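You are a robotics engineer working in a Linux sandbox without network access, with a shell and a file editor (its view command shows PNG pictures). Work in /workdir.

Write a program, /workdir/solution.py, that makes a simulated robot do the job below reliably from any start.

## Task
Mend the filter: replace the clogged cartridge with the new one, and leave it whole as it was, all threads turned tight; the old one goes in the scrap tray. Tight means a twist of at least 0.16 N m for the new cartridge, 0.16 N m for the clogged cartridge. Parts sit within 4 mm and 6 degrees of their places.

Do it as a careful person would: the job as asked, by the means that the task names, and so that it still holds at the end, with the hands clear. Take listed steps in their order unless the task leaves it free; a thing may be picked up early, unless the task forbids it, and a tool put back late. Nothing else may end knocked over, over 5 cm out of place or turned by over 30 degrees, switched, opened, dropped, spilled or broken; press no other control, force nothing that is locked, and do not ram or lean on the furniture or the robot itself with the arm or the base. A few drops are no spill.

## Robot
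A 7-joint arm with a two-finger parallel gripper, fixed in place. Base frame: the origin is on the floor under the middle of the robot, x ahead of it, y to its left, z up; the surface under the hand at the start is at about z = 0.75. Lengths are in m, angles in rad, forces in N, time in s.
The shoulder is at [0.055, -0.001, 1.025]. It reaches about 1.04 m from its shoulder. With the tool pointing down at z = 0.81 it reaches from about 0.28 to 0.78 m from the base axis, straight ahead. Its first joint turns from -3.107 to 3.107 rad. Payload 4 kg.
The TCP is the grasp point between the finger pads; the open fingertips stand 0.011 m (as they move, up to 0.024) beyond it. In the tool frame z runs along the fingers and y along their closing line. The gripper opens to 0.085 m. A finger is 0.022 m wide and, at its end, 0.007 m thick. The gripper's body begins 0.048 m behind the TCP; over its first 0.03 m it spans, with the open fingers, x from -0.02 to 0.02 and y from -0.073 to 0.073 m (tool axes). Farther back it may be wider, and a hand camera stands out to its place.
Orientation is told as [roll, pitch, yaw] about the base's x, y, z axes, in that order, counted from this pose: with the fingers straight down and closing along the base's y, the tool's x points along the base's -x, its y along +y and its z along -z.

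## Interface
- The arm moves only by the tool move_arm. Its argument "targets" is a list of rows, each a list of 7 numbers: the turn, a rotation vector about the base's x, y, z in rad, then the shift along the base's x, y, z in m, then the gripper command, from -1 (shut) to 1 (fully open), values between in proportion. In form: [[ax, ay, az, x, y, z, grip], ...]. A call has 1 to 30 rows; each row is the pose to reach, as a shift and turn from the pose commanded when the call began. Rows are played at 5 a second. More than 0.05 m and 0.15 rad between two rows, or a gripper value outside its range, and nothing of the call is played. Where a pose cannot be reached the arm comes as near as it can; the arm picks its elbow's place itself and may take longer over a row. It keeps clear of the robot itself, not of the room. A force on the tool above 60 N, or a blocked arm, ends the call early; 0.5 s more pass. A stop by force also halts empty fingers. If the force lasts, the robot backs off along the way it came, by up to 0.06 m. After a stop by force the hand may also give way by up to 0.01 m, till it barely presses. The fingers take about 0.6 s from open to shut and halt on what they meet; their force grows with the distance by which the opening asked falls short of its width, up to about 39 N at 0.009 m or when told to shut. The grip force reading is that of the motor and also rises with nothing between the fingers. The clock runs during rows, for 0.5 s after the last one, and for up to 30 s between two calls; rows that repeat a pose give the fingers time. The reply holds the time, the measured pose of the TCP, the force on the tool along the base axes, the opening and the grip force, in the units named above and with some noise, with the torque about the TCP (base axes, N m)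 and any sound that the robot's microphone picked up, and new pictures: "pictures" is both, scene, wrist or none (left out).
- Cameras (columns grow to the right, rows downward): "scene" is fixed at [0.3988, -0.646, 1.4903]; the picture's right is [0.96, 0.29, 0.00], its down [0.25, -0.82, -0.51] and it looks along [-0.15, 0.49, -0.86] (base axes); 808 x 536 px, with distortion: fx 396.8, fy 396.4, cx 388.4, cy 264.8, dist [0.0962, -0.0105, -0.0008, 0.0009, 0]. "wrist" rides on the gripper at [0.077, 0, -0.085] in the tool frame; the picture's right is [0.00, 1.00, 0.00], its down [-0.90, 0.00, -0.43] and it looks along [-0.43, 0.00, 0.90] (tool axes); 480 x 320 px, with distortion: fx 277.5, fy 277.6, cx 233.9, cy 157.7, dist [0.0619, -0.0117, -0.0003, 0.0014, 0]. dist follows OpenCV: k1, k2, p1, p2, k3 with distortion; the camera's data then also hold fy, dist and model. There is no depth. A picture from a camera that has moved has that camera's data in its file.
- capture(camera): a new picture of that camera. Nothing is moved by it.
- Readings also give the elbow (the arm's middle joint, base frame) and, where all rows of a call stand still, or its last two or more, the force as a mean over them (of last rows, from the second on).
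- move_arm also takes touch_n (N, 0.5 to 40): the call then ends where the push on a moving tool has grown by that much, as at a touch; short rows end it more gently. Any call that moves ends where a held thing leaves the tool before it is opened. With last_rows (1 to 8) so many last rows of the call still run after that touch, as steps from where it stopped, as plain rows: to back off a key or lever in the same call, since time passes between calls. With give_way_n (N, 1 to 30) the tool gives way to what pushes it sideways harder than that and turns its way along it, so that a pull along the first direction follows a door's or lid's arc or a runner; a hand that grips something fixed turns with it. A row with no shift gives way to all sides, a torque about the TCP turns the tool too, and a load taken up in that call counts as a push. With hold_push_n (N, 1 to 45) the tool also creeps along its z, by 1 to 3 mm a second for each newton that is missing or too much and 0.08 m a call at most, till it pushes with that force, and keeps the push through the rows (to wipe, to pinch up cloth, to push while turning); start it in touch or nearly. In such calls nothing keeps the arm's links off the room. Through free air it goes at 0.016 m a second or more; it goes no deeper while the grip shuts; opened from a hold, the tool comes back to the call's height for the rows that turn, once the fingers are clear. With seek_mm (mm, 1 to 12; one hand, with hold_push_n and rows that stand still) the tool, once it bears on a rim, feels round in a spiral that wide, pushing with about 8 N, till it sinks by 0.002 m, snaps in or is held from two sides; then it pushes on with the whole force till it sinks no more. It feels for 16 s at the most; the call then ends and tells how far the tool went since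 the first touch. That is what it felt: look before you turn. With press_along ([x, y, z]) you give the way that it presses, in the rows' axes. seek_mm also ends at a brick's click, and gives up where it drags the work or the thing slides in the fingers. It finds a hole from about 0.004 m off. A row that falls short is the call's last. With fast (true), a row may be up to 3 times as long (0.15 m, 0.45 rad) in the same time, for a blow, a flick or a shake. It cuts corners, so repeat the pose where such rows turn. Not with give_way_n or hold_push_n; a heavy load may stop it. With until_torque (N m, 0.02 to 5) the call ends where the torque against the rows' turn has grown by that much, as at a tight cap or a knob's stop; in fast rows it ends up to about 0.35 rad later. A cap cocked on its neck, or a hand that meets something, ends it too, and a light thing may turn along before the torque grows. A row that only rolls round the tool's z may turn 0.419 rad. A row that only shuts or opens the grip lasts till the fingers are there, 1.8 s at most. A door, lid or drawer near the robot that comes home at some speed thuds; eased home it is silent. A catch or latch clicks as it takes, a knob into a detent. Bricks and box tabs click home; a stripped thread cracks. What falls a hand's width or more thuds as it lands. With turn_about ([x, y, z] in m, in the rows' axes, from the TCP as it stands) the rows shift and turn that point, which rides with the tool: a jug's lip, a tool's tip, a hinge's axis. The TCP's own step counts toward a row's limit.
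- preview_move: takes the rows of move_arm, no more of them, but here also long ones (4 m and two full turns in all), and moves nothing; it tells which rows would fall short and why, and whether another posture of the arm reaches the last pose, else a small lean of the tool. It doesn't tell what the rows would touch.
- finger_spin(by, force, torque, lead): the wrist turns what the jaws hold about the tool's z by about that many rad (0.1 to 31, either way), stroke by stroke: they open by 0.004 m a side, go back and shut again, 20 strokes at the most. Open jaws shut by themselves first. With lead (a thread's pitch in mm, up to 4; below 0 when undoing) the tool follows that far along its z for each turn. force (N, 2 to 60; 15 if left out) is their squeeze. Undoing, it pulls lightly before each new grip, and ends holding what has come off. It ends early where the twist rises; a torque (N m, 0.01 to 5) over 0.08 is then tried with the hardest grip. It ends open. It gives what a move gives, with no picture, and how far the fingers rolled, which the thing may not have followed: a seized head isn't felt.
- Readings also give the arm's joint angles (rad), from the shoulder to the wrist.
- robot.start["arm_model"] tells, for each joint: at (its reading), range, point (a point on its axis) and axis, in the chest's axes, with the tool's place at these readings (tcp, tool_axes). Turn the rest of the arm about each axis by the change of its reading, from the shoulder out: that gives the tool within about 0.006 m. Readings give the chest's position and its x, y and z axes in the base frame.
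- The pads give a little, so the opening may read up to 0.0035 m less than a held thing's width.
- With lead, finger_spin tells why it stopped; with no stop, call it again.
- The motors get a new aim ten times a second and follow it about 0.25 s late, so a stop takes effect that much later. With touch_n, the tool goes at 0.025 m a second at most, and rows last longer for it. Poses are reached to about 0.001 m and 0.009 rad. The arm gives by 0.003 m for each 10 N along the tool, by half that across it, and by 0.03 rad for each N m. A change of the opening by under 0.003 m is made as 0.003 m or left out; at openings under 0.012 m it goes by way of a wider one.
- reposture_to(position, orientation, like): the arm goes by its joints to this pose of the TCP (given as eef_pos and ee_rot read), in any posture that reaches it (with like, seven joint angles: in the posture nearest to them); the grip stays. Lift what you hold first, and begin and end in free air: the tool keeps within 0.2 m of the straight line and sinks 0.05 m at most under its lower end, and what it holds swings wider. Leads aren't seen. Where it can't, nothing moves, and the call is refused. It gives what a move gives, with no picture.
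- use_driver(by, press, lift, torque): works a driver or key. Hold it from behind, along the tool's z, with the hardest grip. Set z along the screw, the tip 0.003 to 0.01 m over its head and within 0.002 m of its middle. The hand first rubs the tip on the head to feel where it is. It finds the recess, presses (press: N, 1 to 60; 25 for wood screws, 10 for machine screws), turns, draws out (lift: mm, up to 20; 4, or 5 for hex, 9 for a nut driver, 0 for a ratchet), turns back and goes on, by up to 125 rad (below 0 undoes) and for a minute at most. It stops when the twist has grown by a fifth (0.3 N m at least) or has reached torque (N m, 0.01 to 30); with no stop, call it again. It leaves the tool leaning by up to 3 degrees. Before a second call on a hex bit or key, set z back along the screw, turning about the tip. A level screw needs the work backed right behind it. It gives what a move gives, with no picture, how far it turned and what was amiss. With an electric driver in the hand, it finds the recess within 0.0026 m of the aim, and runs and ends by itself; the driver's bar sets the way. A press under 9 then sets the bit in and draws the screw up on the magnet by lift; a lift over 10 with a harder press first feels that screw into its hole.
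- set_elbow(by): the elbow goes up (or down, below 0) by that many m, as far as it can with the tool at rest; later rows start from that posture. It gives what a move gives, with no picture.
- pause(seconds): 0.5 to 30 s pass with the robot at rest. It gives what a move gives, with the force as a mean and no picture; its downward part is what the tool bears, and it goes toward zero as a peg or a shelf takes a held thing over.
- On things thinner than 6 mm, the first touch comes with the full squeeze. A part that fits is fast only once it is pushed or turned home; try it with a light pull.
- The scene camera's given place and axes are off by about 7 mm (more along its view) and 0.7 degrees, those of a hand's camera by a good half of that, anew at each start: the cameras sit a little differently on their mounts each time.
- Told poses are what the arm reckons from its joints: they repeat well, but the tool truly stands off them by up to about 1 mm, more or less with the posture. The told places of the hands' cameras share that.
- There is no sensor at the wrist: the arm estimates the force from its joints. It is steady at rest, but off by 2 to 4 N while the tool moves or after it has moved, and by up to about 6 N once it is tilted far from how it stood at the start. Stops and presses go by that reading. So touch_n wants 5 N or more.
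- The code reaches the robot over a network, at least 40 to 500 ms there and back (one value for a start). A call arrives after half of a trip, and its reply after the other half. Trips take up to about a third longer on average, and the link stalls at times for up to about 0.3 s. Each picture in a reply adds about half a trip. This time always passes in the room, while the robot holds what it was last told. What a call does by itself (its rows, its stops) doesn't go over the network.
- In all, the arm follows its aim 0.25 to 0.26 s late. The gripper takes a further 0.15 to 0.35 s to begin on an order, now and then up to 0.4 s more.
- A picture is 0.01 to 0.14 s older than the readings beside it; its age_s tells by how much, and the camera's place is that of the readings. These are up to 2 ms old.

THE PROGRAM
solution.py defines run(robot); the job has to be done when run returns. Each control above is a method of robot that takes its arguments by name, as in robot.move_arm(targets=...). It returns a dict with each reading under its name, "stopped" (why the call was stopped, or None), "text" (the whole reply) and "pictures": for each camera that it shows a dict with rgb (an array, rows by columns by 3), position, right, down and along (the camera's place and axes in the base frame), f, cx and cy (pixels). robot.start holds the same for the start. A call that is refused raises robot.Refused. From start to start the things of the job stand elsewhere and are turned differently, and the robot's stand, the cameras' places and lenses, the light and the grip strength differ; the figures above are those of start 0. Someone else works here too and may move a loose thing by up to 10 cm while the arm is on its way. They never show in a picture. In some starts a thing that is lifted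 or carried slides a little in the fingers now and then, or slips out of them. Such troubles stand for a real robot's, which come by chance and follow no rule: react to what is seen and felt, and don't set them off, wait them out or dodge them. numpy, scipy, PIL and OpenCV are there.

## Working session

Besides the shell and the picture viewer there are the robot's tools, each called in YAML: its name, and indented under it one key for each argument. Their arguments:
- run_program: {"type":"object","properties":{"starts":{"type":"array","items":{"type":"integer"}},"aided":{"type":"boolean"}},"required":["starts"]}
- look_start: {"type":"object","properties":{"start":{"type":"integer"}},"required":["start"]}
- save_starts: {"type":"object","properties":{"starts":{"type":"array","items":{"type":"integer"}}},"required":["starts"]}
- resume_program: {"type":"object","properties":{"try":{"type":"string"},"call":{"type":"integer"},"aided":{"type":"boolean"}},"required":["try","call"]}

Start 0 reads:
time: 0.0
eef_pos: [0.1477, -0.3466, 1.1197]
ee_rot: [-0.002, -0.002, 0.002]
force: [0.0, 0.0, 0.0]
torque: [0.0, 0.0, 0.0]
grip_width: 0.0851
grip_force: 0.0
joint angles: [-1.325, 0.101, 0.003, 1.515, -0.002, 1.524, -1.812]
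elbow: [0.065, -0.0428, 1.443]
chest position: [0.0001, -0.0, 1.0245]
chest axes: [[1.0, -0.0002, 0.0], [0.0002, 1.0, 0.0], [0.0, 0.0, 1.0]]
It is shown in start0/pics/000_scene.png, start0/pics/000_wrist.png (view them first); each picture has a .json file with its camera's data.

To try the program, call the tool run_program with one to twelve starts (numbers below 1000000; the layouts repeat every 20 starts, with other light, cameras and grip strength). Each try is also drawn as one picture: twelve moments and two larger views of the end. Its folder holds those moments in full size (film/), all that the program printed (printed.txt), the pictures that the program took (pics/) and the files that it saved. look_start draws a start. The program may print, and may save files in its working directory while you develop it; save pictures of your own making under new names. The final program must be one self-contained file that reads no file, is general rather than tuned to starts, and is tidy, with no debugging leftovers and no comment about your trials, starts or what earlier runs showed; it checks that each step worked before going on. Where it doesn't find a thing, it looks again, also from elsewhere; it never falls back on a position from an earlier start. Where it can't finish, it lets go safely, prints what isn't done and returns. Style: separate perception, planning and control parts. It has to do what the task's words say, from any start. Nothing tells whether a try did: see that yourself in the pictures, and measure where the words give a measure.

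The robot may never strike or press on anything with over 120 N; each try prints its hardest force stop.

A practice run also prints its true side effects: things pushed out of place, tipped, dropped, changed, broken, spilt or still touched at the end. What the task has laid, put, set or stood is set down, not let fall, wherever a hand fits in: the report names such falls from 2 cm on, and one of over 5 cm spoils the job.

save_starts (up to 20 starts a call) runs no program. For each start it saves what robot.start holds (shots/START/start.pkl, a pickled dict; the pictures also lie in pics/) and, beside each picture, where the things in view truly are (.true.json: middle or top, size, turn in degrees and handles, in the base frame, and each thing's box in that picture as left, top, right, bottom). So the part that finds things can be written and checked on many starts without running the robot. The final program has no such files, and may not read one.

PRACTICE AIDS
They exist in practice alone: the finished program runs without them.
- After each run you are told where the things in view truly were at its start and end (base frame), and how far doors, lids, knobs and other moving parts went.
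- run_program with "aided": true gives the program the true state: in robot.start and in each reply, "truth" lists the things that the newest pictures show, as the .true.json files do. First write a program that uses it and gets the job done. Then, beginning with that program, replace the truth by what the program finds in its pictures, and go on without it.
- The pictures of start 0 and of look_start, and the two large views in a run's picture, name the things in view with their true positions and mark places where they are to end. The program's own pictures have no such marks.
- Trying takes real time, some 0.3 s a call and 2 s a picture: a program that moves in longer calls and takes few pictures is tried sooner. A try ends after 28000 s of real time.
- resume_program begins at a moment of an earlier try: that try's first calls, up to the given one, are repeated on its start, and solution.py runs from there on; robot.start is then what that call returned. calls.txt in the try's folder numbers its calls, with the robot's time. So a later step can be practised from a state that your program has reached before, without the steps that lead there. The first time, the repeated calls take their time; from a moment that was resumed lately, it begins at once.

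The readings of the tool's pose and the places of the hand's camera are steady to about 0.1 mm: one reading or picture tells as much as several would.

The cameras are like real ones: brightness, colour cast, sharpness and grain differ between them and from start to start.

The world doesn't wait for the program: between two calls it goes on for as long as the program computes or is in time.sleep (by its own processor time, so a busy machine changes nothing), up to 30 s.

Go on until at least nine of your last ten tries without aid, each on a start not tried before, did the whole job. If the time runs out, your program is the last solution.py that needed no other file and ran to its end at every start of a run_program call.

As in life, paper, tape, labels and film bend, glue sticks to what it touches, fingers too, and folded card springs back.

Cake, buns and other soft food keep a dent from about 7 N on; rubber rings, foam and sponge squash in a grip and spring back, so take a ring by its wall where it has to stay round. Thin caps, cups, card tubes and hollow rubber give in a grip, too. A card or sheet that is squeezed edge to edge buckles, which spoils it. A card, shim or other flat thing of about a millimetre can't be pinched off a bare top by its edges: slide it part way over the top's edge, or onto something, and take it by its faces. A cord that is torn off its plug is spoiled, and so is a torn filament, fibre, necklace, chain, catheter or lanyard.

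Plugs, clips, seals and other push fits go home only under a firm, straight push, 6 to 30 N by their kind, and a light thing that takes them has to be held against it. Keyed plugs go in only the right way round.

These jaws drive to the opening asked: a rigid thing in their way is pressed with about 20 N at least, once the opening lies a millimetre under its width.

```bash
cd /workdir; ls -laR . | head -50; cat start0/pics/*.json; nproc; free -g; python3 -V; python3 -c "import cv2, numpy, scipy; print(cv2.__version__, numpy.__version__, scipy.__version__)"
```

```text
.:
total 16
drwxr-xr-x  4 agent agent 4096 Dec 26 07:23 .
drwxr-xr-x 22 root  root  4096 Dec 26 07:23 ..
drwxr-xr-x  2 agent agent 4096 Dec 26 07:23 pics
drwxr-xr-x  3 agent agent 4096 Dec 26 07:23 start0

./pics:
total 8
drwxr-xr-x 2 agent agent 4096 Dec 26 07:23 .
drwxr-xr-x 4 agent agent 4096 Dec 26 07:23 ..

./start0:
total 12
drwxr-xr-x 3 agent agent 4096 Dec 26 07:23 .
drwxr-xr-x 4 agent agent 4096 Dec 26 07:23 ..
drwxr-xr-x 2 agent agent 4096 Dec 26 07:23 pics

./start0/pics:
total 760
drwxr-xr-x 2 agent agent   4096 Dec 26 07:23 .
drwxr-xr-x 3 agent agent   4096 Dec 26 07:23 ..
-rw-r--r-- 1 agent agent    275 Jan  1  1970 000_scene.json
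-rw-r--r-- 1 agent agent 519548 Jan  1  1970 000_scene.png
-rw-r--r-- 1 agent agent    273 Jan  1  1970 000_wrist.json
-rw-r--r-- 1 agent agent 240315 Jan  1  1970 000_wrist.png
{"position": [0.3988, -0.646, 1.4903], "right": [0.9575, 0.2885, 0.0], "down": [0.248, -0.8228, -0.5114], "along": [-0.1476, 0.4896, -0.8594], "f": 396.8, "cx": 388.4, "cy": 264.8, "fy": 396.4, "dist": [0.0962, -0.0105, -0.0008, 0.0009, 0], "model": "radial", "age_s": 0.079}{"position": [0.0707, -0.3453, 1.2041], "right": [0.0, 1.0, -0.0021], "down": [0.9021, 0.0009, 0.4316], "along": [0.4316, -0.0018, -0.9021], "f": 277.5, "cx": 233.9, "cy": 157.7, "fy": 277.6, "dist": [0.0619, -0.0117, -0.0003, 0.0014, 0], "model": "radial", "age_s": 0.079}2
               total        used        free      shared  buff/cache   available
Mem:               3           0           3           0           0           3
Swap:              0           0           0
Python 3.13.15
4.12.0 2.3.5 1.16.1
```

View /workdir/start0/pics/000_scene.png

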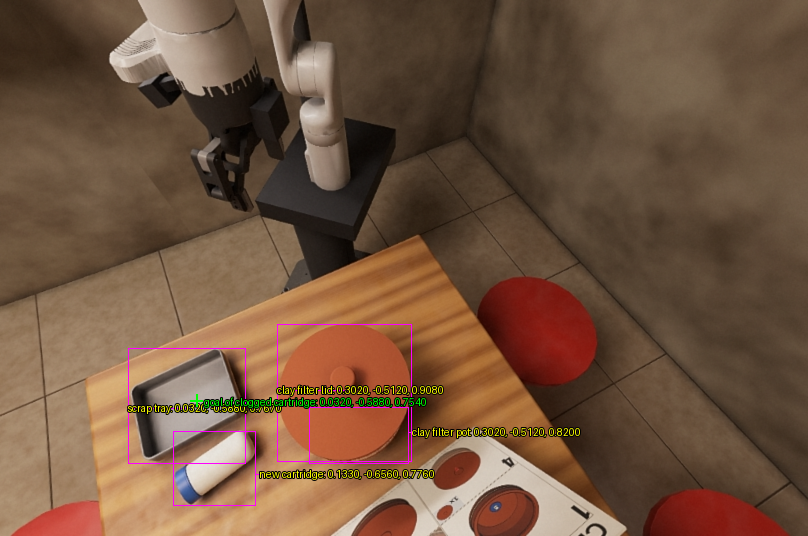

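View /workdir/start0/pics/000_wrist.png

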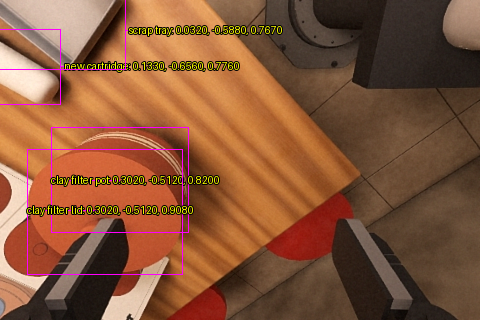

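save_starts:
  starts: [0,1,2,3,4,5,6,7,8,9,10,11,12,13,14,15,16,17,18,19]

```text
shots/0: start.pkl, pics/000_scene.true.json, pics/000_wrist.true.json
shots/1: start.pkl, pics/000_scene.true.json, pics/000_wrist.true.json
shots/2: start.pkl, pics/000_scene.true.json, pics/000_wrist.true.json
shots/3: start.pkl, pics/000_scene.true.json, pics/000_wrist.true.json
shots/4: start.pkl, pics/000_scene.true.json, pics/000_wrist.true.json
shots/5: start.pkl, pics/000_scene.true.json, pics/000_wrist.true.json
shots/6: start.pkl, pics/000_scene.true.json, pics/000_wrist.true.json
shots/7: start.pkl, pics/000_scene.true.json, pics/000_wrist.true.json
shots/8: start.pkl, pics/000_scene.true.json, pics/000_wrist.true.json
shots/9: start.pkl, pics/000_scene.true.json, pics/000_wrist.true.json
shots/10: start.pkl, pics/000_scene.true.json, pics/000_wrist.true.json
shots/11: start.pkl, pics/000_scene.true.json, pics/000_wrist.true.json
shots/12: start.pkl, pics/000_scene.true.json, pics/000_wrist.true.json
shots/13: start.pkl, pics/000_scene.true.json, pics/000_wrist.true.json
shots/14: start.pkl, pics/000_scene.true.json, pics/000_wrist.true.json
shots/15: start.pkl, pics/000_scene.true.json, pics/000_wrist.true.json
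shots/16: start.pkl, pics/000_scene.true.json, pics/000_wrist.true.json
shots/17: start.pkl, pics/000_scene.true.json, pics/000_wrist.true.json
shots/18: start.pkl, pics/000_scene.true.json, pics/000_wrist.true.json
shots/19: start.pkl, pics/000_scene.true.json, pics/000_wrist.true.json
```

look_start:
  start: 1

```text
time: 0.0
eef_pos: [0.4494, -0.097, 1.0614]
ee_rot: [-0.002, 0.0, 0.002]
force: [0.0, 0.0, 0.0]
torque: [0.0, 0.0, 0.0]
grip_width: 0.0853
grip_force: 0.0
joint angles: [0.707, 0.571, 1.583, 1.583, -0.571, 1.566, -2.26]
elbow: [0.2442, 0.1419, 1.3761]
chest position: [-0.0, 0.0, 1.0248]
chest axes: [[1.0, -0.0002, 0.0], [0.0002, 1.0, 0.0], [0.0, 0.0, 1.0]]
pictures: runs/002_start1/pics/000_scene.png, runs/002_start1/pics/000_wrist.png
```

```bash
cd /workdir; cat shots/0/pics/000_scene.true.json; echo; python3 -c "
import pickle
d=pickle.load(open('shots/0/start.pkl','rb'))
for k,v in d.items():
    if k=='pictures':
        for c,p in v.items(): print(c,{a:(b if a!='rgb' else b.shape) for a,b in p.items()})
    else: print(k,v)
"; ls shots/0/pics
```

```text
{"time_s": 0.0, "things": [{"name": "clay filter pot", "centre": [0.302, -0.512, 0.82], "size": [0.194, 0.194, 0.14], "yaw": -135.0, "tilt": 0, "foot_top_z": [0.75, 0.89], "box": [309, 407, 408, 463]}, {"name": "clay filter lid", "centre": [0.302, -0.512, 0.908], "size": [0.194, 0.194, 0.053], "yaw": -135.0, "tilt": 0, "foot_top_z": [0.882, 0.935], "box": [277, 324, 411, 461]}, {"name": "new cartridge", "centre": [0.133, -0.656, 0.776], "size": [0.054, 0.054, 0.107], "yaw": 54.0, "tilt": 92, "foot_top_z": [0.747, 0.804], "box": [173, 431, 255, 505]}, {"name": "scrap tray", "top": [0.032, -0.588, 0.754], "size": [0.144, 0.124], "yaw": -134.0}, {"name": "scrap tray", "centre": [0.032, -0.588, 0.767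], "size": [0.15, 0.13, 0.035], "yaw": -134.0, "tilt": 0, "foot_top_z": [0.75, 0.785], "box": [128, 348, 245, 463]}]}
stopped None
text time: 0.0
eef_pos: [0.1477, -0.3466, 1.1197]
ee_rot: [-0.002, -0.002, 0.002]
force: [0.0, 0.0, 0.0]
torque: [0.0, 0.0, 0.0]
grip_width: 0.0851
grip_force: 0.0
joint angles: [-1.325, 0.101, 0.003, 1.515, -0.002, 1.524, -1.812]
elbow: [0.065, -0.0428, 1.443]
chest position: [0.0001, -0.0, 1.0245]
chest axes: [[1.0, -0.0002, 0.0], [0.0002, 1.0, 0.0], [0.0, 0.0, 1.0]]
time 0.0
eef_pos [0.1477, -0.3466, 1.1197]
ee_rot [-0.002, -0.002, 0.002]
force [0.0, 0.0, 0.0]
torque [0.0, 0.0, 0.0]
grip_width 0.0851
grip_force 0.0
joint angles [-1.325, 0.101, 0.003, 1.515, -0.002, 1.524, -1.812]
elbow [0.065, -0.0428, 1.443]
chest position [0.0001, -0.0, 1.0245]
chest axes [[1.0, -0.0002, 0.0], [0.0002, 1.0, 0.0], [0.0, 0.0, 1.0]]
scene {'position': array([ 0.3988, -0.646 ,  1.4903]), 'right': array([0.9575, 0.2885, 0.    ]), 'down': array([ 0.248 , -0.8228, -0.5114]), 'along': array([-0.1476,  0.4896, -0.8594]), 'f': 396.8, 'cx': 388.4, 'cy': 264.8, 'fy': 396.4, 'dist': array([ 0.0962, -0.0105, -0.0008,  0.0009,  0.    ]), 'model': 'radial', 'age_s': 0.079, 'rgb': (536, 808, 3)}
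wrist {'position': array([ 0.0707, -0.3453,  1.2041]), 'right': array([ 0.    ,  1.    , -0.0021]), 'down': array([9.021e-01, 9.000e-04, 4.316e-01]), 'along': array([ 0.4316, -0.0018, -0.9021]), 'f': 277.5, 'cx': 233.9, 'cy': 157.7, 'fy': 277.6, 'dist': array([ 0.0619, -0.0117, -0.0003,  0.0014,  0.    ]), 'model': 'radial', 'age_s': 0.079, 'rgb': (320, 480, 3)}
arm_model {'at': [-1.3247, 0.10158, 0.00314, 1.5146, -0.00105, 1.5235, -1.81218], 'range': [[-3.05433, 3.05433], [-2.19911, 2.19911], [-3.05433, 3.05433], [0.03491, 2.53073], [-3.05433, 3.05433], [-2.04204, 2.04204], [-3.05433, 3.05433]], 'point': [[0.06, 0.0, -0.1284], [0.0548, -0.0013, 0.0], [0.0538, -0.0235, 0.2093], [0.0652, -0.0427, 0.4186], [0.1215, -0.2432, 0.4091], [0.1471, -0.3459, 0.4043], [0.1475, -0.3462, 0.2369]], 'axis': [[0.0, 0.0, 1.0], [0.9699, 0.2437, 0.0], [-0.0247, 0.0983, -0.9949], [0.9706, 0.2407, -0.0003], [-0.2404, 0.9696, 0.0453], [0.9706, 0.2406, 0.0008], [-0.0012, 0.0018, 1.0]], 'slides': [False, False, False, False, False, False, False], 'tcp': [0.1477, -0.3464, 0.0948], 'tool_axes': [[-1.0, -0.0017, -0.0012], [-0.0017, 1.0, -0.0018], [0.0012, -0.0018, -1.0]]}
000_scene.json
000_scene.png
000_scene.true.json
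000_wrist.json
000_wrist.png
000_wrist.true.json
```

View /workdir/runs/002_start1/pics/000_scene.png

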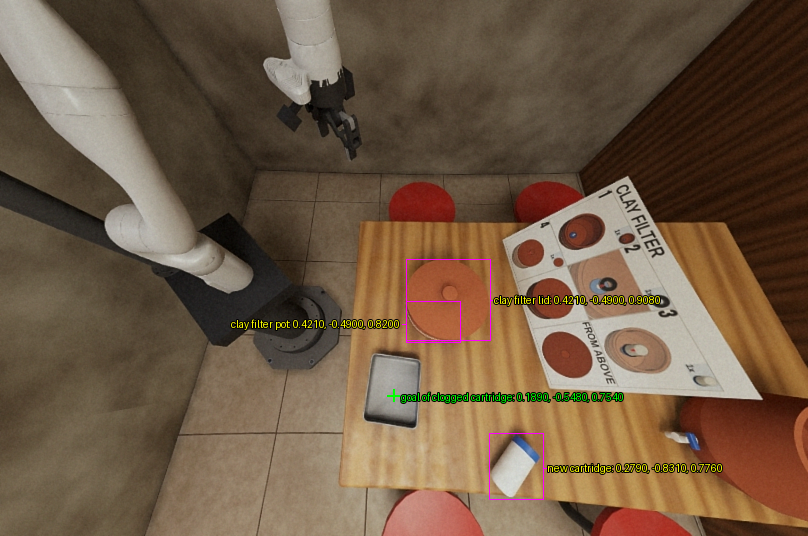

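View /workdir/runs/002_start1/pics/000_wrist.png

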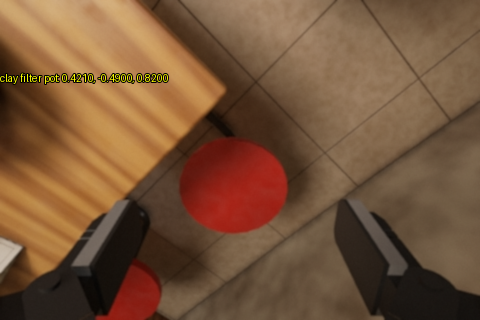

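```bash
cd /workdir; mkdir -p dev; python3 -c "
import pickle,cv2,numpy as np,json
for g in range(5):
    ims=[]
    for s in range(g*4,g*4+4):
        d=pickle.load(open(f'shots/{s}/start.pkl','rb'))
        im=d['pictures']['scene']['rgb'][:,:,::-1].copy()
        cv2.putText(im,str(s),(10,30),0,1,(0,255,0),2)
        ims.append(im)
    cv2.imwrite(f'dev/m{g}.png',np.vstack([np.hstack(ims[:2]),np.hstack(ims[2:])]))
for s in range(20):
    d=pickle.load(open(f'shots/{s}/start.pkl','rb'))
    print(s,d['eef_pos'],d['ee_rot'],d['chest position'],d['joint angles'],d['pictures']['scene']['position'],d['pictures']['scene']['f'],d['pictures']['scene']['rgb'].shape,d['pictures']['wrist']['f'])
    seen=set()
    for c in ('scene','wrist'):
      for t in json.load(open(f'shots/{s}/pics/000_{c}.true.json'))['things']:
        k=(t['name'],'top' in t)
        if k in seen: continue
        seen.add(k)
        print('    ',c,{k:v for k,v in t.items() if k!='box'})
"
```

```text
0 [0.1477, -0.3466, 1.1197] [-0.002, -0.002, 0.002] [0.0001, -0.0, 1.0245] [-1.325, 0.101, 0.003, 1.515, -0.002, 1.524, -1.812] [ 0.3988 -0.646   1.4903] 396.8 (536, 808, 3) 277.5
     scene {'name': 'clay filter pot', 'centre': [0.302, -0.512, 0.82], 'size': [0.194, 0.194, 0.14], 'yaw': -135.0, 'tilt': 0, 'foot_top_z': [0.75, 0.89]}
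     scene {'name': 'clay filter lid', 'centre': [0.302, -0.512, 0.908], 'size': [0.194, 0.194, 0.053], 'yaw': -135.0, 'tilt': 0, 'foot_top_z': [0.882, 0.935]}
     scene {'name': 'new cartridge', 'centre': [0.133, -0.656, 0.776], 'size': [0.054, 0.054, 0.107], 'yaw': 54.0, 'tilt': 92, 'foot_top_z': [0.747, 0.804]}
     scene {'name': 'scrap tray', 'top': [0.032, -0.588, 0.754], 'size': [0.144, 0.124], 'yaw': -134.0}
     scene {'name': 'scrap tray', 'centre': [0.032, -0.588, 0.767], 'size': [0.15, 0.13, 0.035], 'yaw': -134.0, 'tilt': 0, 'foot_top_z': [0.75, 0.785]}
1 [0.4494, -0.097, 1.0614] [-0.002, 0.0, 0.002] [-0.0, 0.0, 1.0248] [0.707, 0.571, 1.583, 1.583, -0.571, 1.566, -2.26] [ 0.2221 -0.4977  1.4898] 252.9 (536, 808, 3) 277.5
     scene {'name': 'clay filter pot', 'centre': [0.421, -0.49, 0.82], 'size': [0.194, 0.194, 0.14], 'yaw': -142.0, 'tilt': 0, 'foot_top_z': [0.75, 0.89]}
     scene {'name': 'clay filter lid', 'centre': [0.421, -0.49, 0.908], 'size': [0.194, 0.194, 0.053], 'yaw': -142.0, 'tilt': 0, 'foot_top_z': [0.882, 0.935]}
     scene {'name': 'new cartridge', 'centre': [0.279, -0.831, 0.776], 'size': [0.054, 0.054, 0.107], 'yaw': -179.0, 'tilt': 92, 'foot_top_z': [0.747, 0.804]}
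     scene {'name': 'scrap tray', 'top': [0.189, -0.548, 0.754], 'size': [0.144, 0.124], 'yaw': -141.0}
2 [0.1747, -0.4257, 1.0777] [0.0, 0.0, 0.0] [0.0, -0.0003, 1.0248] [-1.052, 0.314, 0.37, 1.393, -0.112, 1.454, -1.723] [ 0.2183 -0.6453  1.4908] 270.0 (536, 808, 3) 277.5
     scene {'name': 'clay filter pot', 'centre': [0.599, -0.196, 0.82], 'size': [0.194, 0.194, 0.14], 'yaw': -140.0, 'tilt': 0, 'foot_top_z': [0.75, 0.89]}
     scene {'name': 'clay filter lid', 'centre': [0.599, -0.196, 0.908], 'size': [0.194, 0.194, 0.053], 'yaw': -140.0, 'tilt': 0, 'foot_top_z': [0.882, 0.935]}
     scene {'name': 'new cartridge', 'centre': [0.629, -0.487, 0.776], 'size': [0.054, 0.054, 0.107], 'yaw': 174.0, 'tilt': 92, 'foot_top_z': [0.747, 0.804]}
     scene {'name': 'scrap tray', 'top': [0.45, -0.486, 0.754], 'size': [0.144, 0.124], 'yaw': -83.0}
     scene {'name': 'scrap tray', 'centre': [0.45, -0.486, 0.767], 'size': [0.15, 0.13, 0.035], 'yaw': -83.0, 'tilt': 0, 'foot_top_z': [0.75, 0.785]}
3 [0.1753, -0.3328, 1.1377] [0.0, 0.0, 0.0] [-0.0, 0.0, 1.0246] [-1.227, 0.091, 0.016, 1.47, -0.002, 1.581, -1.899] [ 0.3992 -0.6466  1.4899] 367.6 (536, 808, 3) 277.5
     scene {'name': 'clay filter pot', 'centre': [0.349, -0.485, 0.82], 'size': [0.194, 0.194, 0.14], 'yaw': -146.0, 'tilt': 0, 'foot_top_z': [0.75, 0.89]}
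     scene {'name': 'clay filter lid', 'centre': [0.349, -0.485, 0.908], 'size': [0.194, 0.194, 0.053], 'yaw': -146.0, 'tilt': 0, 'foot_top_z': [0.882, 0.935]}
     scene {'name': 'new cartridge', 'centre': [0.281, -0.696, 0.776], 'size': [0.054, 0.054, 0.107], 'yaw': -148.0, 'tilt': 92, 'foot_top_z': [0.747, 0.804]}
     scene {'name': 'scrap tray', 'top': [0.135, -0.598, 0.754], 'size': [0.144, 0.124], 'yaw': -144.0}
4 [0.4403, -0.2636, 1.0572] [0.0, 0.0, 0.0] [-0.0001, 0.0001, 1.0248] [-0.279, 0.386, 0.499, 1.375, -0.183, 1.426, -2.367] [ 0.0512 -0.4977  1.4897] 295.4 (536, 808, 3) 277.5
     scene {'name': 'clay filter pot', 'centre': [0.247, -0.523, 0.82], 'size': [0.194, 0.194, 0.14], 'yaw': 161.0, 'tilt': 0, 'foot_top_z': [0.75, 0.89]}
     scene {'name': 'clay filter lid', 'centre': [0.247, -0.523, 0.908], 'size': [0.194, 0.194, 0.053], 'yaw': 161.0, 'tilt': 0, 'foot_top_z': [0.882, 0.935]}
     scene {'name': 'new cartridge', 'centre': [0.183, -0.764, 0.776], 'size': [0.054, 0.054, 0.107], 'yaw': 103.0, 'tilt': 92, 'foot_top_z': [0.747, 0.804]}
     scene {'name': 'scrap tray', 'top': [0.006, -0.622, 0.754], 'size': [0.144, 0.124], 'yaw': -134.0}
5 [-0.0054, -0.3764, 1.1583] [0.0, 0.0, 0.0] [-0.0, 0.0, 1.0247] [-1.463, 0.162, 0.356, 1.326, -0.056, 1.663, -1.332] [ 0.2224 -0.6462  1.4905] 252.9 (536, 808, 3) 277.5
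     scene {'name': 'clay filter pot', 'centre': [0.382, -0.487, 0.82], 'size': [0.194, 0.194, 0.14], 'yaw': -115.0, 'tilt': 0, 'foot_top_z': [0.75, 0.89]}
     scene {'name': 'clay filter lid', 'centre': [0.382, -0.487, 0.908], 'size': [0.194, 0.194, 0.053], 'yaw': -115.0, 'tilt': 0, 'foot_top_z': [0.882, 0.935]}
     scene {'name': 'new cartridge', 'centre': [0.312, -0.723, 0.776], 'size': [0.054, 0.054, 0.107], 'yaw': -127.0, 'tilt': 92, 'foot_top_z': [0.747, 0.804]}
     scene {'name': 'scrap tray', 'top': [0.159, -0.62, 0.754], 'size': [0.144, 0.124], 'yaw': -121.0}
6 [0.3615, -0.2839, 1.1147] [0.0, 0.0, 0.0] [0.0001, -0.0001, 1.0247] [-0.443, 0.244, 0.426, 1.372, -0.099, 1.546, -2.281] [ 0.2181 -0.6461  1.4904] 284.9 (536, 808, 3) 277.5
     scene {'name': 'clay filter pot', 'centre': [0.371, -0.398, 0.82], 'size': [0.194, 0.194, 0.14], 'yaw': -149.0, 'tilt': 0, 'foot_top_z': [0.75, 0.89]}
     scene {'name': 'clay filter lid', 'centre': [0.371, -0.398, 0.908], 'size': [0.194, 0.194, 0.053], 'yaw': -149.0, 'tilt': 0, 'foot_top_z': [0.882, 0.935]}
     scene {'name': 'new cartridge', 'centre': [0.206, -0.663, 0.776], 'size': [0.054, 0.054, 0.107], 'yaw': -85.0, 'tilt': 92, 'foot_top_z': [0.747, 0.804]}
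     scene {'name': 'scrap tray', 'top': [0.069, -0.487, 0.754], 'size': [0.144, 0.124], 'yaw': -160.0}
7 [-0.04, -0.3741, 1.1457] [-0.004, -0.002, 0.0] [-0.0003, 0.0001, 1.0249] [-1.628, 0.171, 0.262, 1.354, -0.045, 1.62, -1.257] [ 0.0497 -0.647   1.4897] 337.1 (536, 808, 3) 277.5
     scene {'name': 'clay filter pot', 'centre': [0.255, -0.589, 0.82], 'size': [0.194, 0.194, 0.14], 'yaw': 165.0, 'tilt': 0, 'foot_top_z': [0.75, 0.89]}
     scene {'name': 'clay filter lid', 'centre': [0.255, -0.589, 0.908], 'size': [0.194, 0.194, 0.053], 'yaw': 165.0, 'tilt': 0, 'foot_top_z': [0.882, 0.935]}
     scene {'name': 'new cartridge', 'centre': [0.005, -0.759, 0.776], 'size': [0.054, 0.054, 0.107], 'yaw': -32.0, 'tilt': 92, 'foot_top_z': [0.747, 0.804]}
     scene {'name': 'scrap tray', 'top': [0.011, -0.563, 0.754], 'size': [0.144, 0.124], 'yaw': 163.0}
     scene {'name': 'scrap tray', 'centre': [0.011, -0.563, 0.767], 'size': [0.15, 0.13, 0.035], 'yaw': 163.0, 'tilt': 0, 'foot_top_z': [0.75, 0.785]}
8 [0.1249, -0.3552, 1.1084] [0.0, 0.0, 0.0] [0.0, 0.0001, 1.0248] [-1.384, 0.112, 0.012, 1.538, -0.002, 1.491, -1.745] [ 0.2216 -0.6476  1.4897] 328.7 (536, 808, 3) 277.5
     scene {'name': 'clay filter pot', 'centre': [0.285, -0.373, 0.82], 'size': [0.194, 0.194, 0.14], 'yaw': 176.0, 'tilt': 0, 'foot_top_z': [0.75, 0.89]}
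     scene {'name': 'clay filter lid', 'centre': [0.285, -0.373, 0.908], 'size': [0.194, 0.194, 0.053], 'yaw': 176.0, 'tilt': 0, 'foot_top_z': [0.882, 0.935]}
     scene {'name': 'new cartridge', 'centre': [0.176, -0.59, 0.776], 'size': [0.054, 0.054, 0.107], 'yaw': 20.0, 'tilt': 92, 'foot_top_z': [0.747, 0.804]}
     scene {'name': 'scrap tray', 'top': [0.026, -0.477, 0.754], 'size': [0.144, 0.124], 'yaw': -127.0}
     scene {'name': 'scrap tray', 'centre': [0.026, -0.477, 0.767], 'size': [0.15, 0.13, 0.035], 'yaw': -127.0, 'tilt': 0, 'foot_top_z': [0.75, 0.785]}
9 [0.3741, -0.267, 1.1233] [0.0, 0.0, 0.0] [-0.0001, 0.0002, 1.0249] [-0.546, 0.232, 0.216, 1.346, -0.049, 1.567, -2.384] [ 0.2228 -0.4989  1.4897] 267.1 (536, 808, 3) 277.5
     scene {'name': 'clay filter pot', 'centre': [0.347, -0.421, 0.82], 'size': [0.194, 0.194, 0.14], 'yaw': 179.0, 'tilt': 0, 'foot_top_z': [0.75, 0.89]}
     scene {'name': 'clay filter lid', 'centre': [0.347, -0.421, 0.908], 'size': [0.194, 0.194, 0.053], 'yaw': 179.0, 'tilt': 0, 'foot_top_z': [0.882, 0.935]}
     scene {'name': 'new cartridge', 'centre': [0.219, -0.68, 0.776], 'size': [0.054, 0.054, 0.107], 'yaw': -2.0, 'tilt': 92, 'foot_top_z': [0.747, 0.804]}
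     scene {'name': 'scrap tray', 'top': [0.088, -0.518, 0.754], 'size': [0.144, 0.124], 'yaw': -157.0}
10 [0.4584, -0.0389, 1.091] [0.0, 0.0, 0.0] [-0.0001, -0.0, 1.025] [0.853, 0.583, 1.651, 1.504, -0.583, 1.67, -2.393] [ 0.2221 -0.4969  1.49  ] 255.9 (536, 808, 3) 277.5
     scene {'name': 'clay filter pot', 'centre': [0.351, -0.305, 0.82], 'size': [0.194, 0.194, 0.14], 'yaw': -169.0, 'tilt': 0, 'foot_top_z': [0.75, 0.89]}
     scene {'name': 'clay filter lid', 'centre': [0.351, -0.305, 0.908], 'size': [0.194, 0.194, 0.053], 'yaw': -169.0, 'tilt': 0, 'foot_top_z': [0.882, 0.935]}
     scene {'name': 'new cartridge', 'centre': [0.246, -0.648, 0.776], 'size': [0.054, 0.054, 0.107], 'yaw': 24.0, 'tilt': 92, 'foot_top_z': [0.747, 0.804]}
     scene {'name': 'scrap tray', 'top': [0.134, -0.426, 0.754], 'size': [0.144, 0.124], 'yaw': -121.0}
11 [0.2194, -0.4037, 1.0768] [0.0, 0.0, 0.0] [0.0, 0.0001, 1.0247] [-1.176, 0.295, 0.031, 1.407, -0.009, 1.44, -1.936] [ 0.0531 -0.6466  1.3306] 331.4 (536, 808, 3) 277.5
     scene {'name': 'clay filter pot', 'centre': [0.247, -0.379, 0.82], 'size': [0.194, 0.194, 0.14], 'yaw': -133.0, 'tilt': 0, 'foot_top_z': [0.75, 0.89]}
     scene {'name': 'clay filter lid', 'centre': [0.247, -0.379, 0.908], 'size': [0.194, 0.194, 0.053], 'yaw': -133.0, 'tilt': 0, 'foot_top_z': [0.882, 0.935]}
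     scene {'name': 'new cartridge', 'centre': [0.148, -0.68, 0.776], 'size': [0.054, 0.054, 0.107], 'yaw': 131.0, 'tilt': 92, 'foot_top_z': [0.747, 0.804]}
     scene {'name': 'scrap tray', 'top': [0.068, -0.515, 0.754], 'size': [0.144, 0.124], 'yaw': -147.0}
     scene {'name': 'scrap tray', 'centre': [0.068, -0.515, 0.767], 'size': [0.15, 0.13, 0.035], 'yaw': -147.0, 'tilt': 0, 'foot_top_z': [0.75, 0.785]}
12 [0.3011, -0.3476, 1.0947] [0.0, 0.0, 0.0] [0.0, 0.0002, 1.0248] [-0.801, 0.262, 0.227, 1.4, -0.059, 1.487, -2.117] [-2.4875 -2.0108  1.8292] 719.7 (536, 808, 3) 277.5
     scene {'name': 'clay filter pot', 'centre': [0.37, -0.506, 0.82], 'size': [0.194, 0.194, 0.14], 'yaw': -158.0, 'tilt': 0, 'foot_top_z': [0.75, 0.89]}
     scene {'name': 'clay filter lid', 'centre': [0.37, -0.506, 0.908], 'size': [0.194, 0.194, 0.053], 'yaw': -158.0, 'tilt': 0, 'foot_top_z': [0.882, 0.935]}
     scene {'name': 'new cartridge', 'centre': [0.255, -0.706, 0.776], 'size': [0.054, 0.054, 0.107], 'yaw': -122.0, 'tilt': 92, 'foot_top_z': [0.747, 0.804]}
     scene {'name': 'scrap tray', 'centre': [0.077, -0.538, 0.767], 'size': [0.15, 0.13, 0.035], 'yaw': -132.0, 'tilt': 0, 'foot_top_z': [0.75, 0.785]}
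13 [0.4475, -0.3086, 1.091] [0.0, 0.0, 0.0] [-0.0, 0.0, 1.0247] [-0.452, 0.452, 0.387, 1.152, -0.166, 1.567, -2.337] [ 0.4013 -0.6474  1.4897] 329.0 (536, 808, 3) 277.5
     scene {'name': 'clay filter pot', 'centre': [0.343, -0.446, 0.82], 'size': [0.194, 0.194, 0.14], 'yaw': -112.0, 'tilt': 0, 'foot_top_z': [0.75, 0.89]}
     scene {'name': 'clay filter lid', 'centre': [0.343, -0.446, 0.908], 'size': [0.194, 0.194, 0.053], 'yaw': -112.0, 'tilt': 0, 'foot_top_z': [0.882, 0.935]}
     scene {'name': 'new cartridge', 'centre': [0.228, -0.682, 0.776], 'size': [0.054, 0.054, 0.107], 'yaw': 0.0, 'tilt': 92, 'foot_top_z': [0.747, 0.804]}
     scene {'name': 'scrap tray', 'top': [0.107, -0.554, 0.754], 'size': [0.144, 0.124], 'yaw': -112.0}
     scene {'name': 'leaflet', 'centre': [0.594, -0.585, 0.883], 'size': [0.42, 0.193, 0.265], 'yaw': -137.0, 'tilt': 0, 'foot_top_z': [0.75, 1.015]}
14 [0.3757, 0.0215, 1.1311] [0.0, 0.0, 0.0] [0.0001, 0.0001, 1.0246] [-1.909, -0.494, -1.248, 1.557, -0.473, 1.733, -2.524] [0.4008 0.4962 1.4902] 315.6 (536, 808, 3) 277.5
     scene {'name': 'clay filter pot', 'centre': [0.546, 0.413, 0.82], 'size': [0.194, 0.194, 0.14], 'yaw': -81.0, 'tilt': 0, 'foot_top_z': [0.75, 0.89]}
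     scene {'name': 'clay filter lid', 'centre': [0.546, 0.413, 0.908], 'size': [0.194, 0.194, 0.053], 'yaw': -81.0, 'tilt': 0, 'foot_top_z': [0.882, 0.935]}
     scene {'name': 'new cartridge', 'centre': [0.879, 0.306, 0.776], 'size': [0.054, 0.054, 0.107], 'yaw': -25.0, 'tilt': 92, 'foot_top_z': [0.747, 0.804]}
     scene {'name': 'scrap tray', 'top': [0.696, 0.177, 0.754], 'size': [0.144, 0.124], 'yaw': -140.0}
15 [0.0901, -0.3651, 1.0931] [0.0, 0.0, 0.0] [0.0001, -0.0002, 1.0248] [-1.489, 0.131, 0.003, 1.566, 0.0, 1.445, -1.649] [ 0.0532 -0.6487  1.4899] 323.3 (536, 808, 3) 277.5
     scene {'name': 'clay filter pot', 'centre': [0.269, -0.51, 0.82], 'size': [0.194, 0.194, 0.14], 'yaw': -169.0, 'tilt': 0, 'foot_top_z': [0.75, 0.89]}
     scene {'name': 'clay filter lid', 'centre': [0.269, -0.51, 0.908], 'size': [0.194, 0.194, 0.053], 'yaw': -169.0, 'tilt': 0, 'foot_top_z': [0.882, 0.935]}
     scene {'name': 'new cartridge', 'centre': [0.133, -0.748, 0.776], 'size': [0.054, 0.054, 0.107], 'yaw': 53.0, 'tilt': 92, 'foot_top_z': [0.747, 0.804]}
     scene {'name': 'scrap tray', 'top': [-0.004, -0.595, 0.754], 'size': [0.144, 0.124], 'yaw': -122.0}
     scene {'name': 'scrap tray', 'centre': [-0.004, -0.595, 0.767], 'size': [0.15, 0.13, 0.035], 'yaw': -122.0, 'tilt': 0, 'foot_top_z': [0.75, 0.785]}
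16 [0.4532, -0.0744, 1.0968] [0.0, 0.0, 0.0] [-0.0001, 0.0, 1.0248] [0.761, 0.555, 1.621, 1.487, -0.557, 1.669, -2.335] [ 0.2219 -0.4976  1.4898] 252.9 (536, 808, 3) 277.5
     scene {'name': 'clay filter pot', 'centre': [0.423, -0.416, 0.82], 'size': [0.194, 0.194, 0.14], 'yaw': 173.0, 'tilt': 0, 'foot_top_z': [0.75, 0.89]}
     scene {'name': 'clay filter lid', 'centre': [0.423, -0.416, 0.908], 'size': [0.194, 0.194, 0.053], 'yaw': 173.0, 'tilt': 0, 'foot_top_z': [0.882, 0.935]}
     scene {'name': 'new cartridge', 'centre': [0.271, -0.778, 0.776], 'size': [0.054, 0.054, 0.107], 'yaw': 70.0, 'tilt': 92, 'foot_top_z': [0.747, 0.804]}
     scene {'name': 'scrap tray', 'top': [0.216, -0.608, 0.754], 'size': [0.144, 0.124], 'yaw': -172.0}
17 [0.2521, -0.2789, 1.1377] [0.0, -0.002, 0.0] [-0.0001, 0.0001, 1.0247] [-0.941, 0.058, 0.035, 1.504, -0.003, 1.58, -2.168] [ 0.3979 -0.497   1.49  ] 382.1 (536, 808, 3) 277.5
     scene {'name': 'clay filter pot', 'centre': [0.494, -0.093, 0.82], 'size': [0.194, 0.194, 0.14], 'yaw': -40.0, 'tilt': 0, 'foot_top_z': [0.75, 0.89]}
     scene {'name': 'clay filter lid', 'centre': [0.494, -0.093, 0.908], 'size': [0.194, 0.194, 0.053], 'yaw': -40.0, 'tilt': 0, 'foot_top_z': [0.882, 0.935]}
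     scene {'name': 'new cartridge', 'centre': [0.53, -0.324, 0.776], 'size': [0.054, 0.054, 0.107], 'yaw': 169.0, 'tilt': 92, 'foot_top_z': [0.747, 0.804]}
     scene {'name': 'scrap tray', 'top': [0.342, -0.455, 0.754], 'size': [0.144, 0.124], 'yaw': -88.0}
     scene {'name': 'scrap tray', 'centre': [0.342, -0.455, 0.767], 'size': [0.15, 0.13, 0.035], 'yaw': -88.0, 'tilt': 0, 'foot_top_z': [0.75, 0.785]}
18 [0.4481, -0.1034, 1.1154] [0.0, 0.0, 0.0] [0.0002, 0.0, 1.0249] [0.171, 0.22, 0.567, 1.414, -0.117, 1.541, -2.752] [-2.5029 -2.0677  1.7292] 719.7 (536, 808, 3) 277.5
     scene {'name': 'clay filter pot', 'centre': [0.41, -0.504, 0.82], 'size': [0.194, 0.194, 0.14], 'yaw': -158.0, 'tilt': 0, 'foot_top_z': [0.75, 0.89]}
     scene {'name': 'clay filter lid', 'centre': [0.41, -0.504, 0.908], 'size': [0.194, 0.194, 0.053], 'yaw': -158.0, 'tilt': 0, 'foot_top_z': [0.882, 0.935]}
     scene {'name': 'new cartridge', 'centre': [0.313, -0.759, 0.776], 'size': [0.054, 0.054, 0.107], 'yaw': 9.0, 'tilt': 92, 'foot_top_z': [0.747, 0.804]}
19 [0.41, -0.358, 1.0841] [-0.003, 0.002, 0.0] [-0.0001, 0.0001, 1.0249] [-0.597, 0.463, 0.351, 1.152, -0.15, 1.55, -2.225] [ 0.0534 -0.4998  1.4899] 326.3 (536, 808, 3) 277.5
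     scene {'name': 'clay filter pot', 'centre': [0.309, -0.432, 0.82], 'size': [0.194, 0.194, 0.14], 'yaw': -129.0, 'tilt': 0, 'foot_top_z': [0.75, 0.89]}
     scene {'name': 'clay filter lid', 'centre': [0.309, -0.432, 0.908], 'size': [0.194, 0.194, 0.053], 'yaw': -129.0, 'tilt': 0, 'foot_top_z': [0.882, 0.935]}
     scene {'name': 'new cartridge', 'centre': [0.191, -0.769, 0.776], 'size': [0.054, 0.054, 0.107], 'yaw': 151.0, 'tilt': 92, 'foot_top_z': [0.747, 0.804]}
     scene {'name': 'scrap tray', 'top': [0.118, -0.56, 0.754], 'size': [0.144, 0.124], 'yaw': 158.0}
     scene {'name': 'leaflet', 'centre': [0.61, -0.658, 0.883], 'size': [0.42, 0.193, 0.265], 'yaw': -136.0, 'tilt': 0, 'foot_top_z': [0.75, 1.015]}
```

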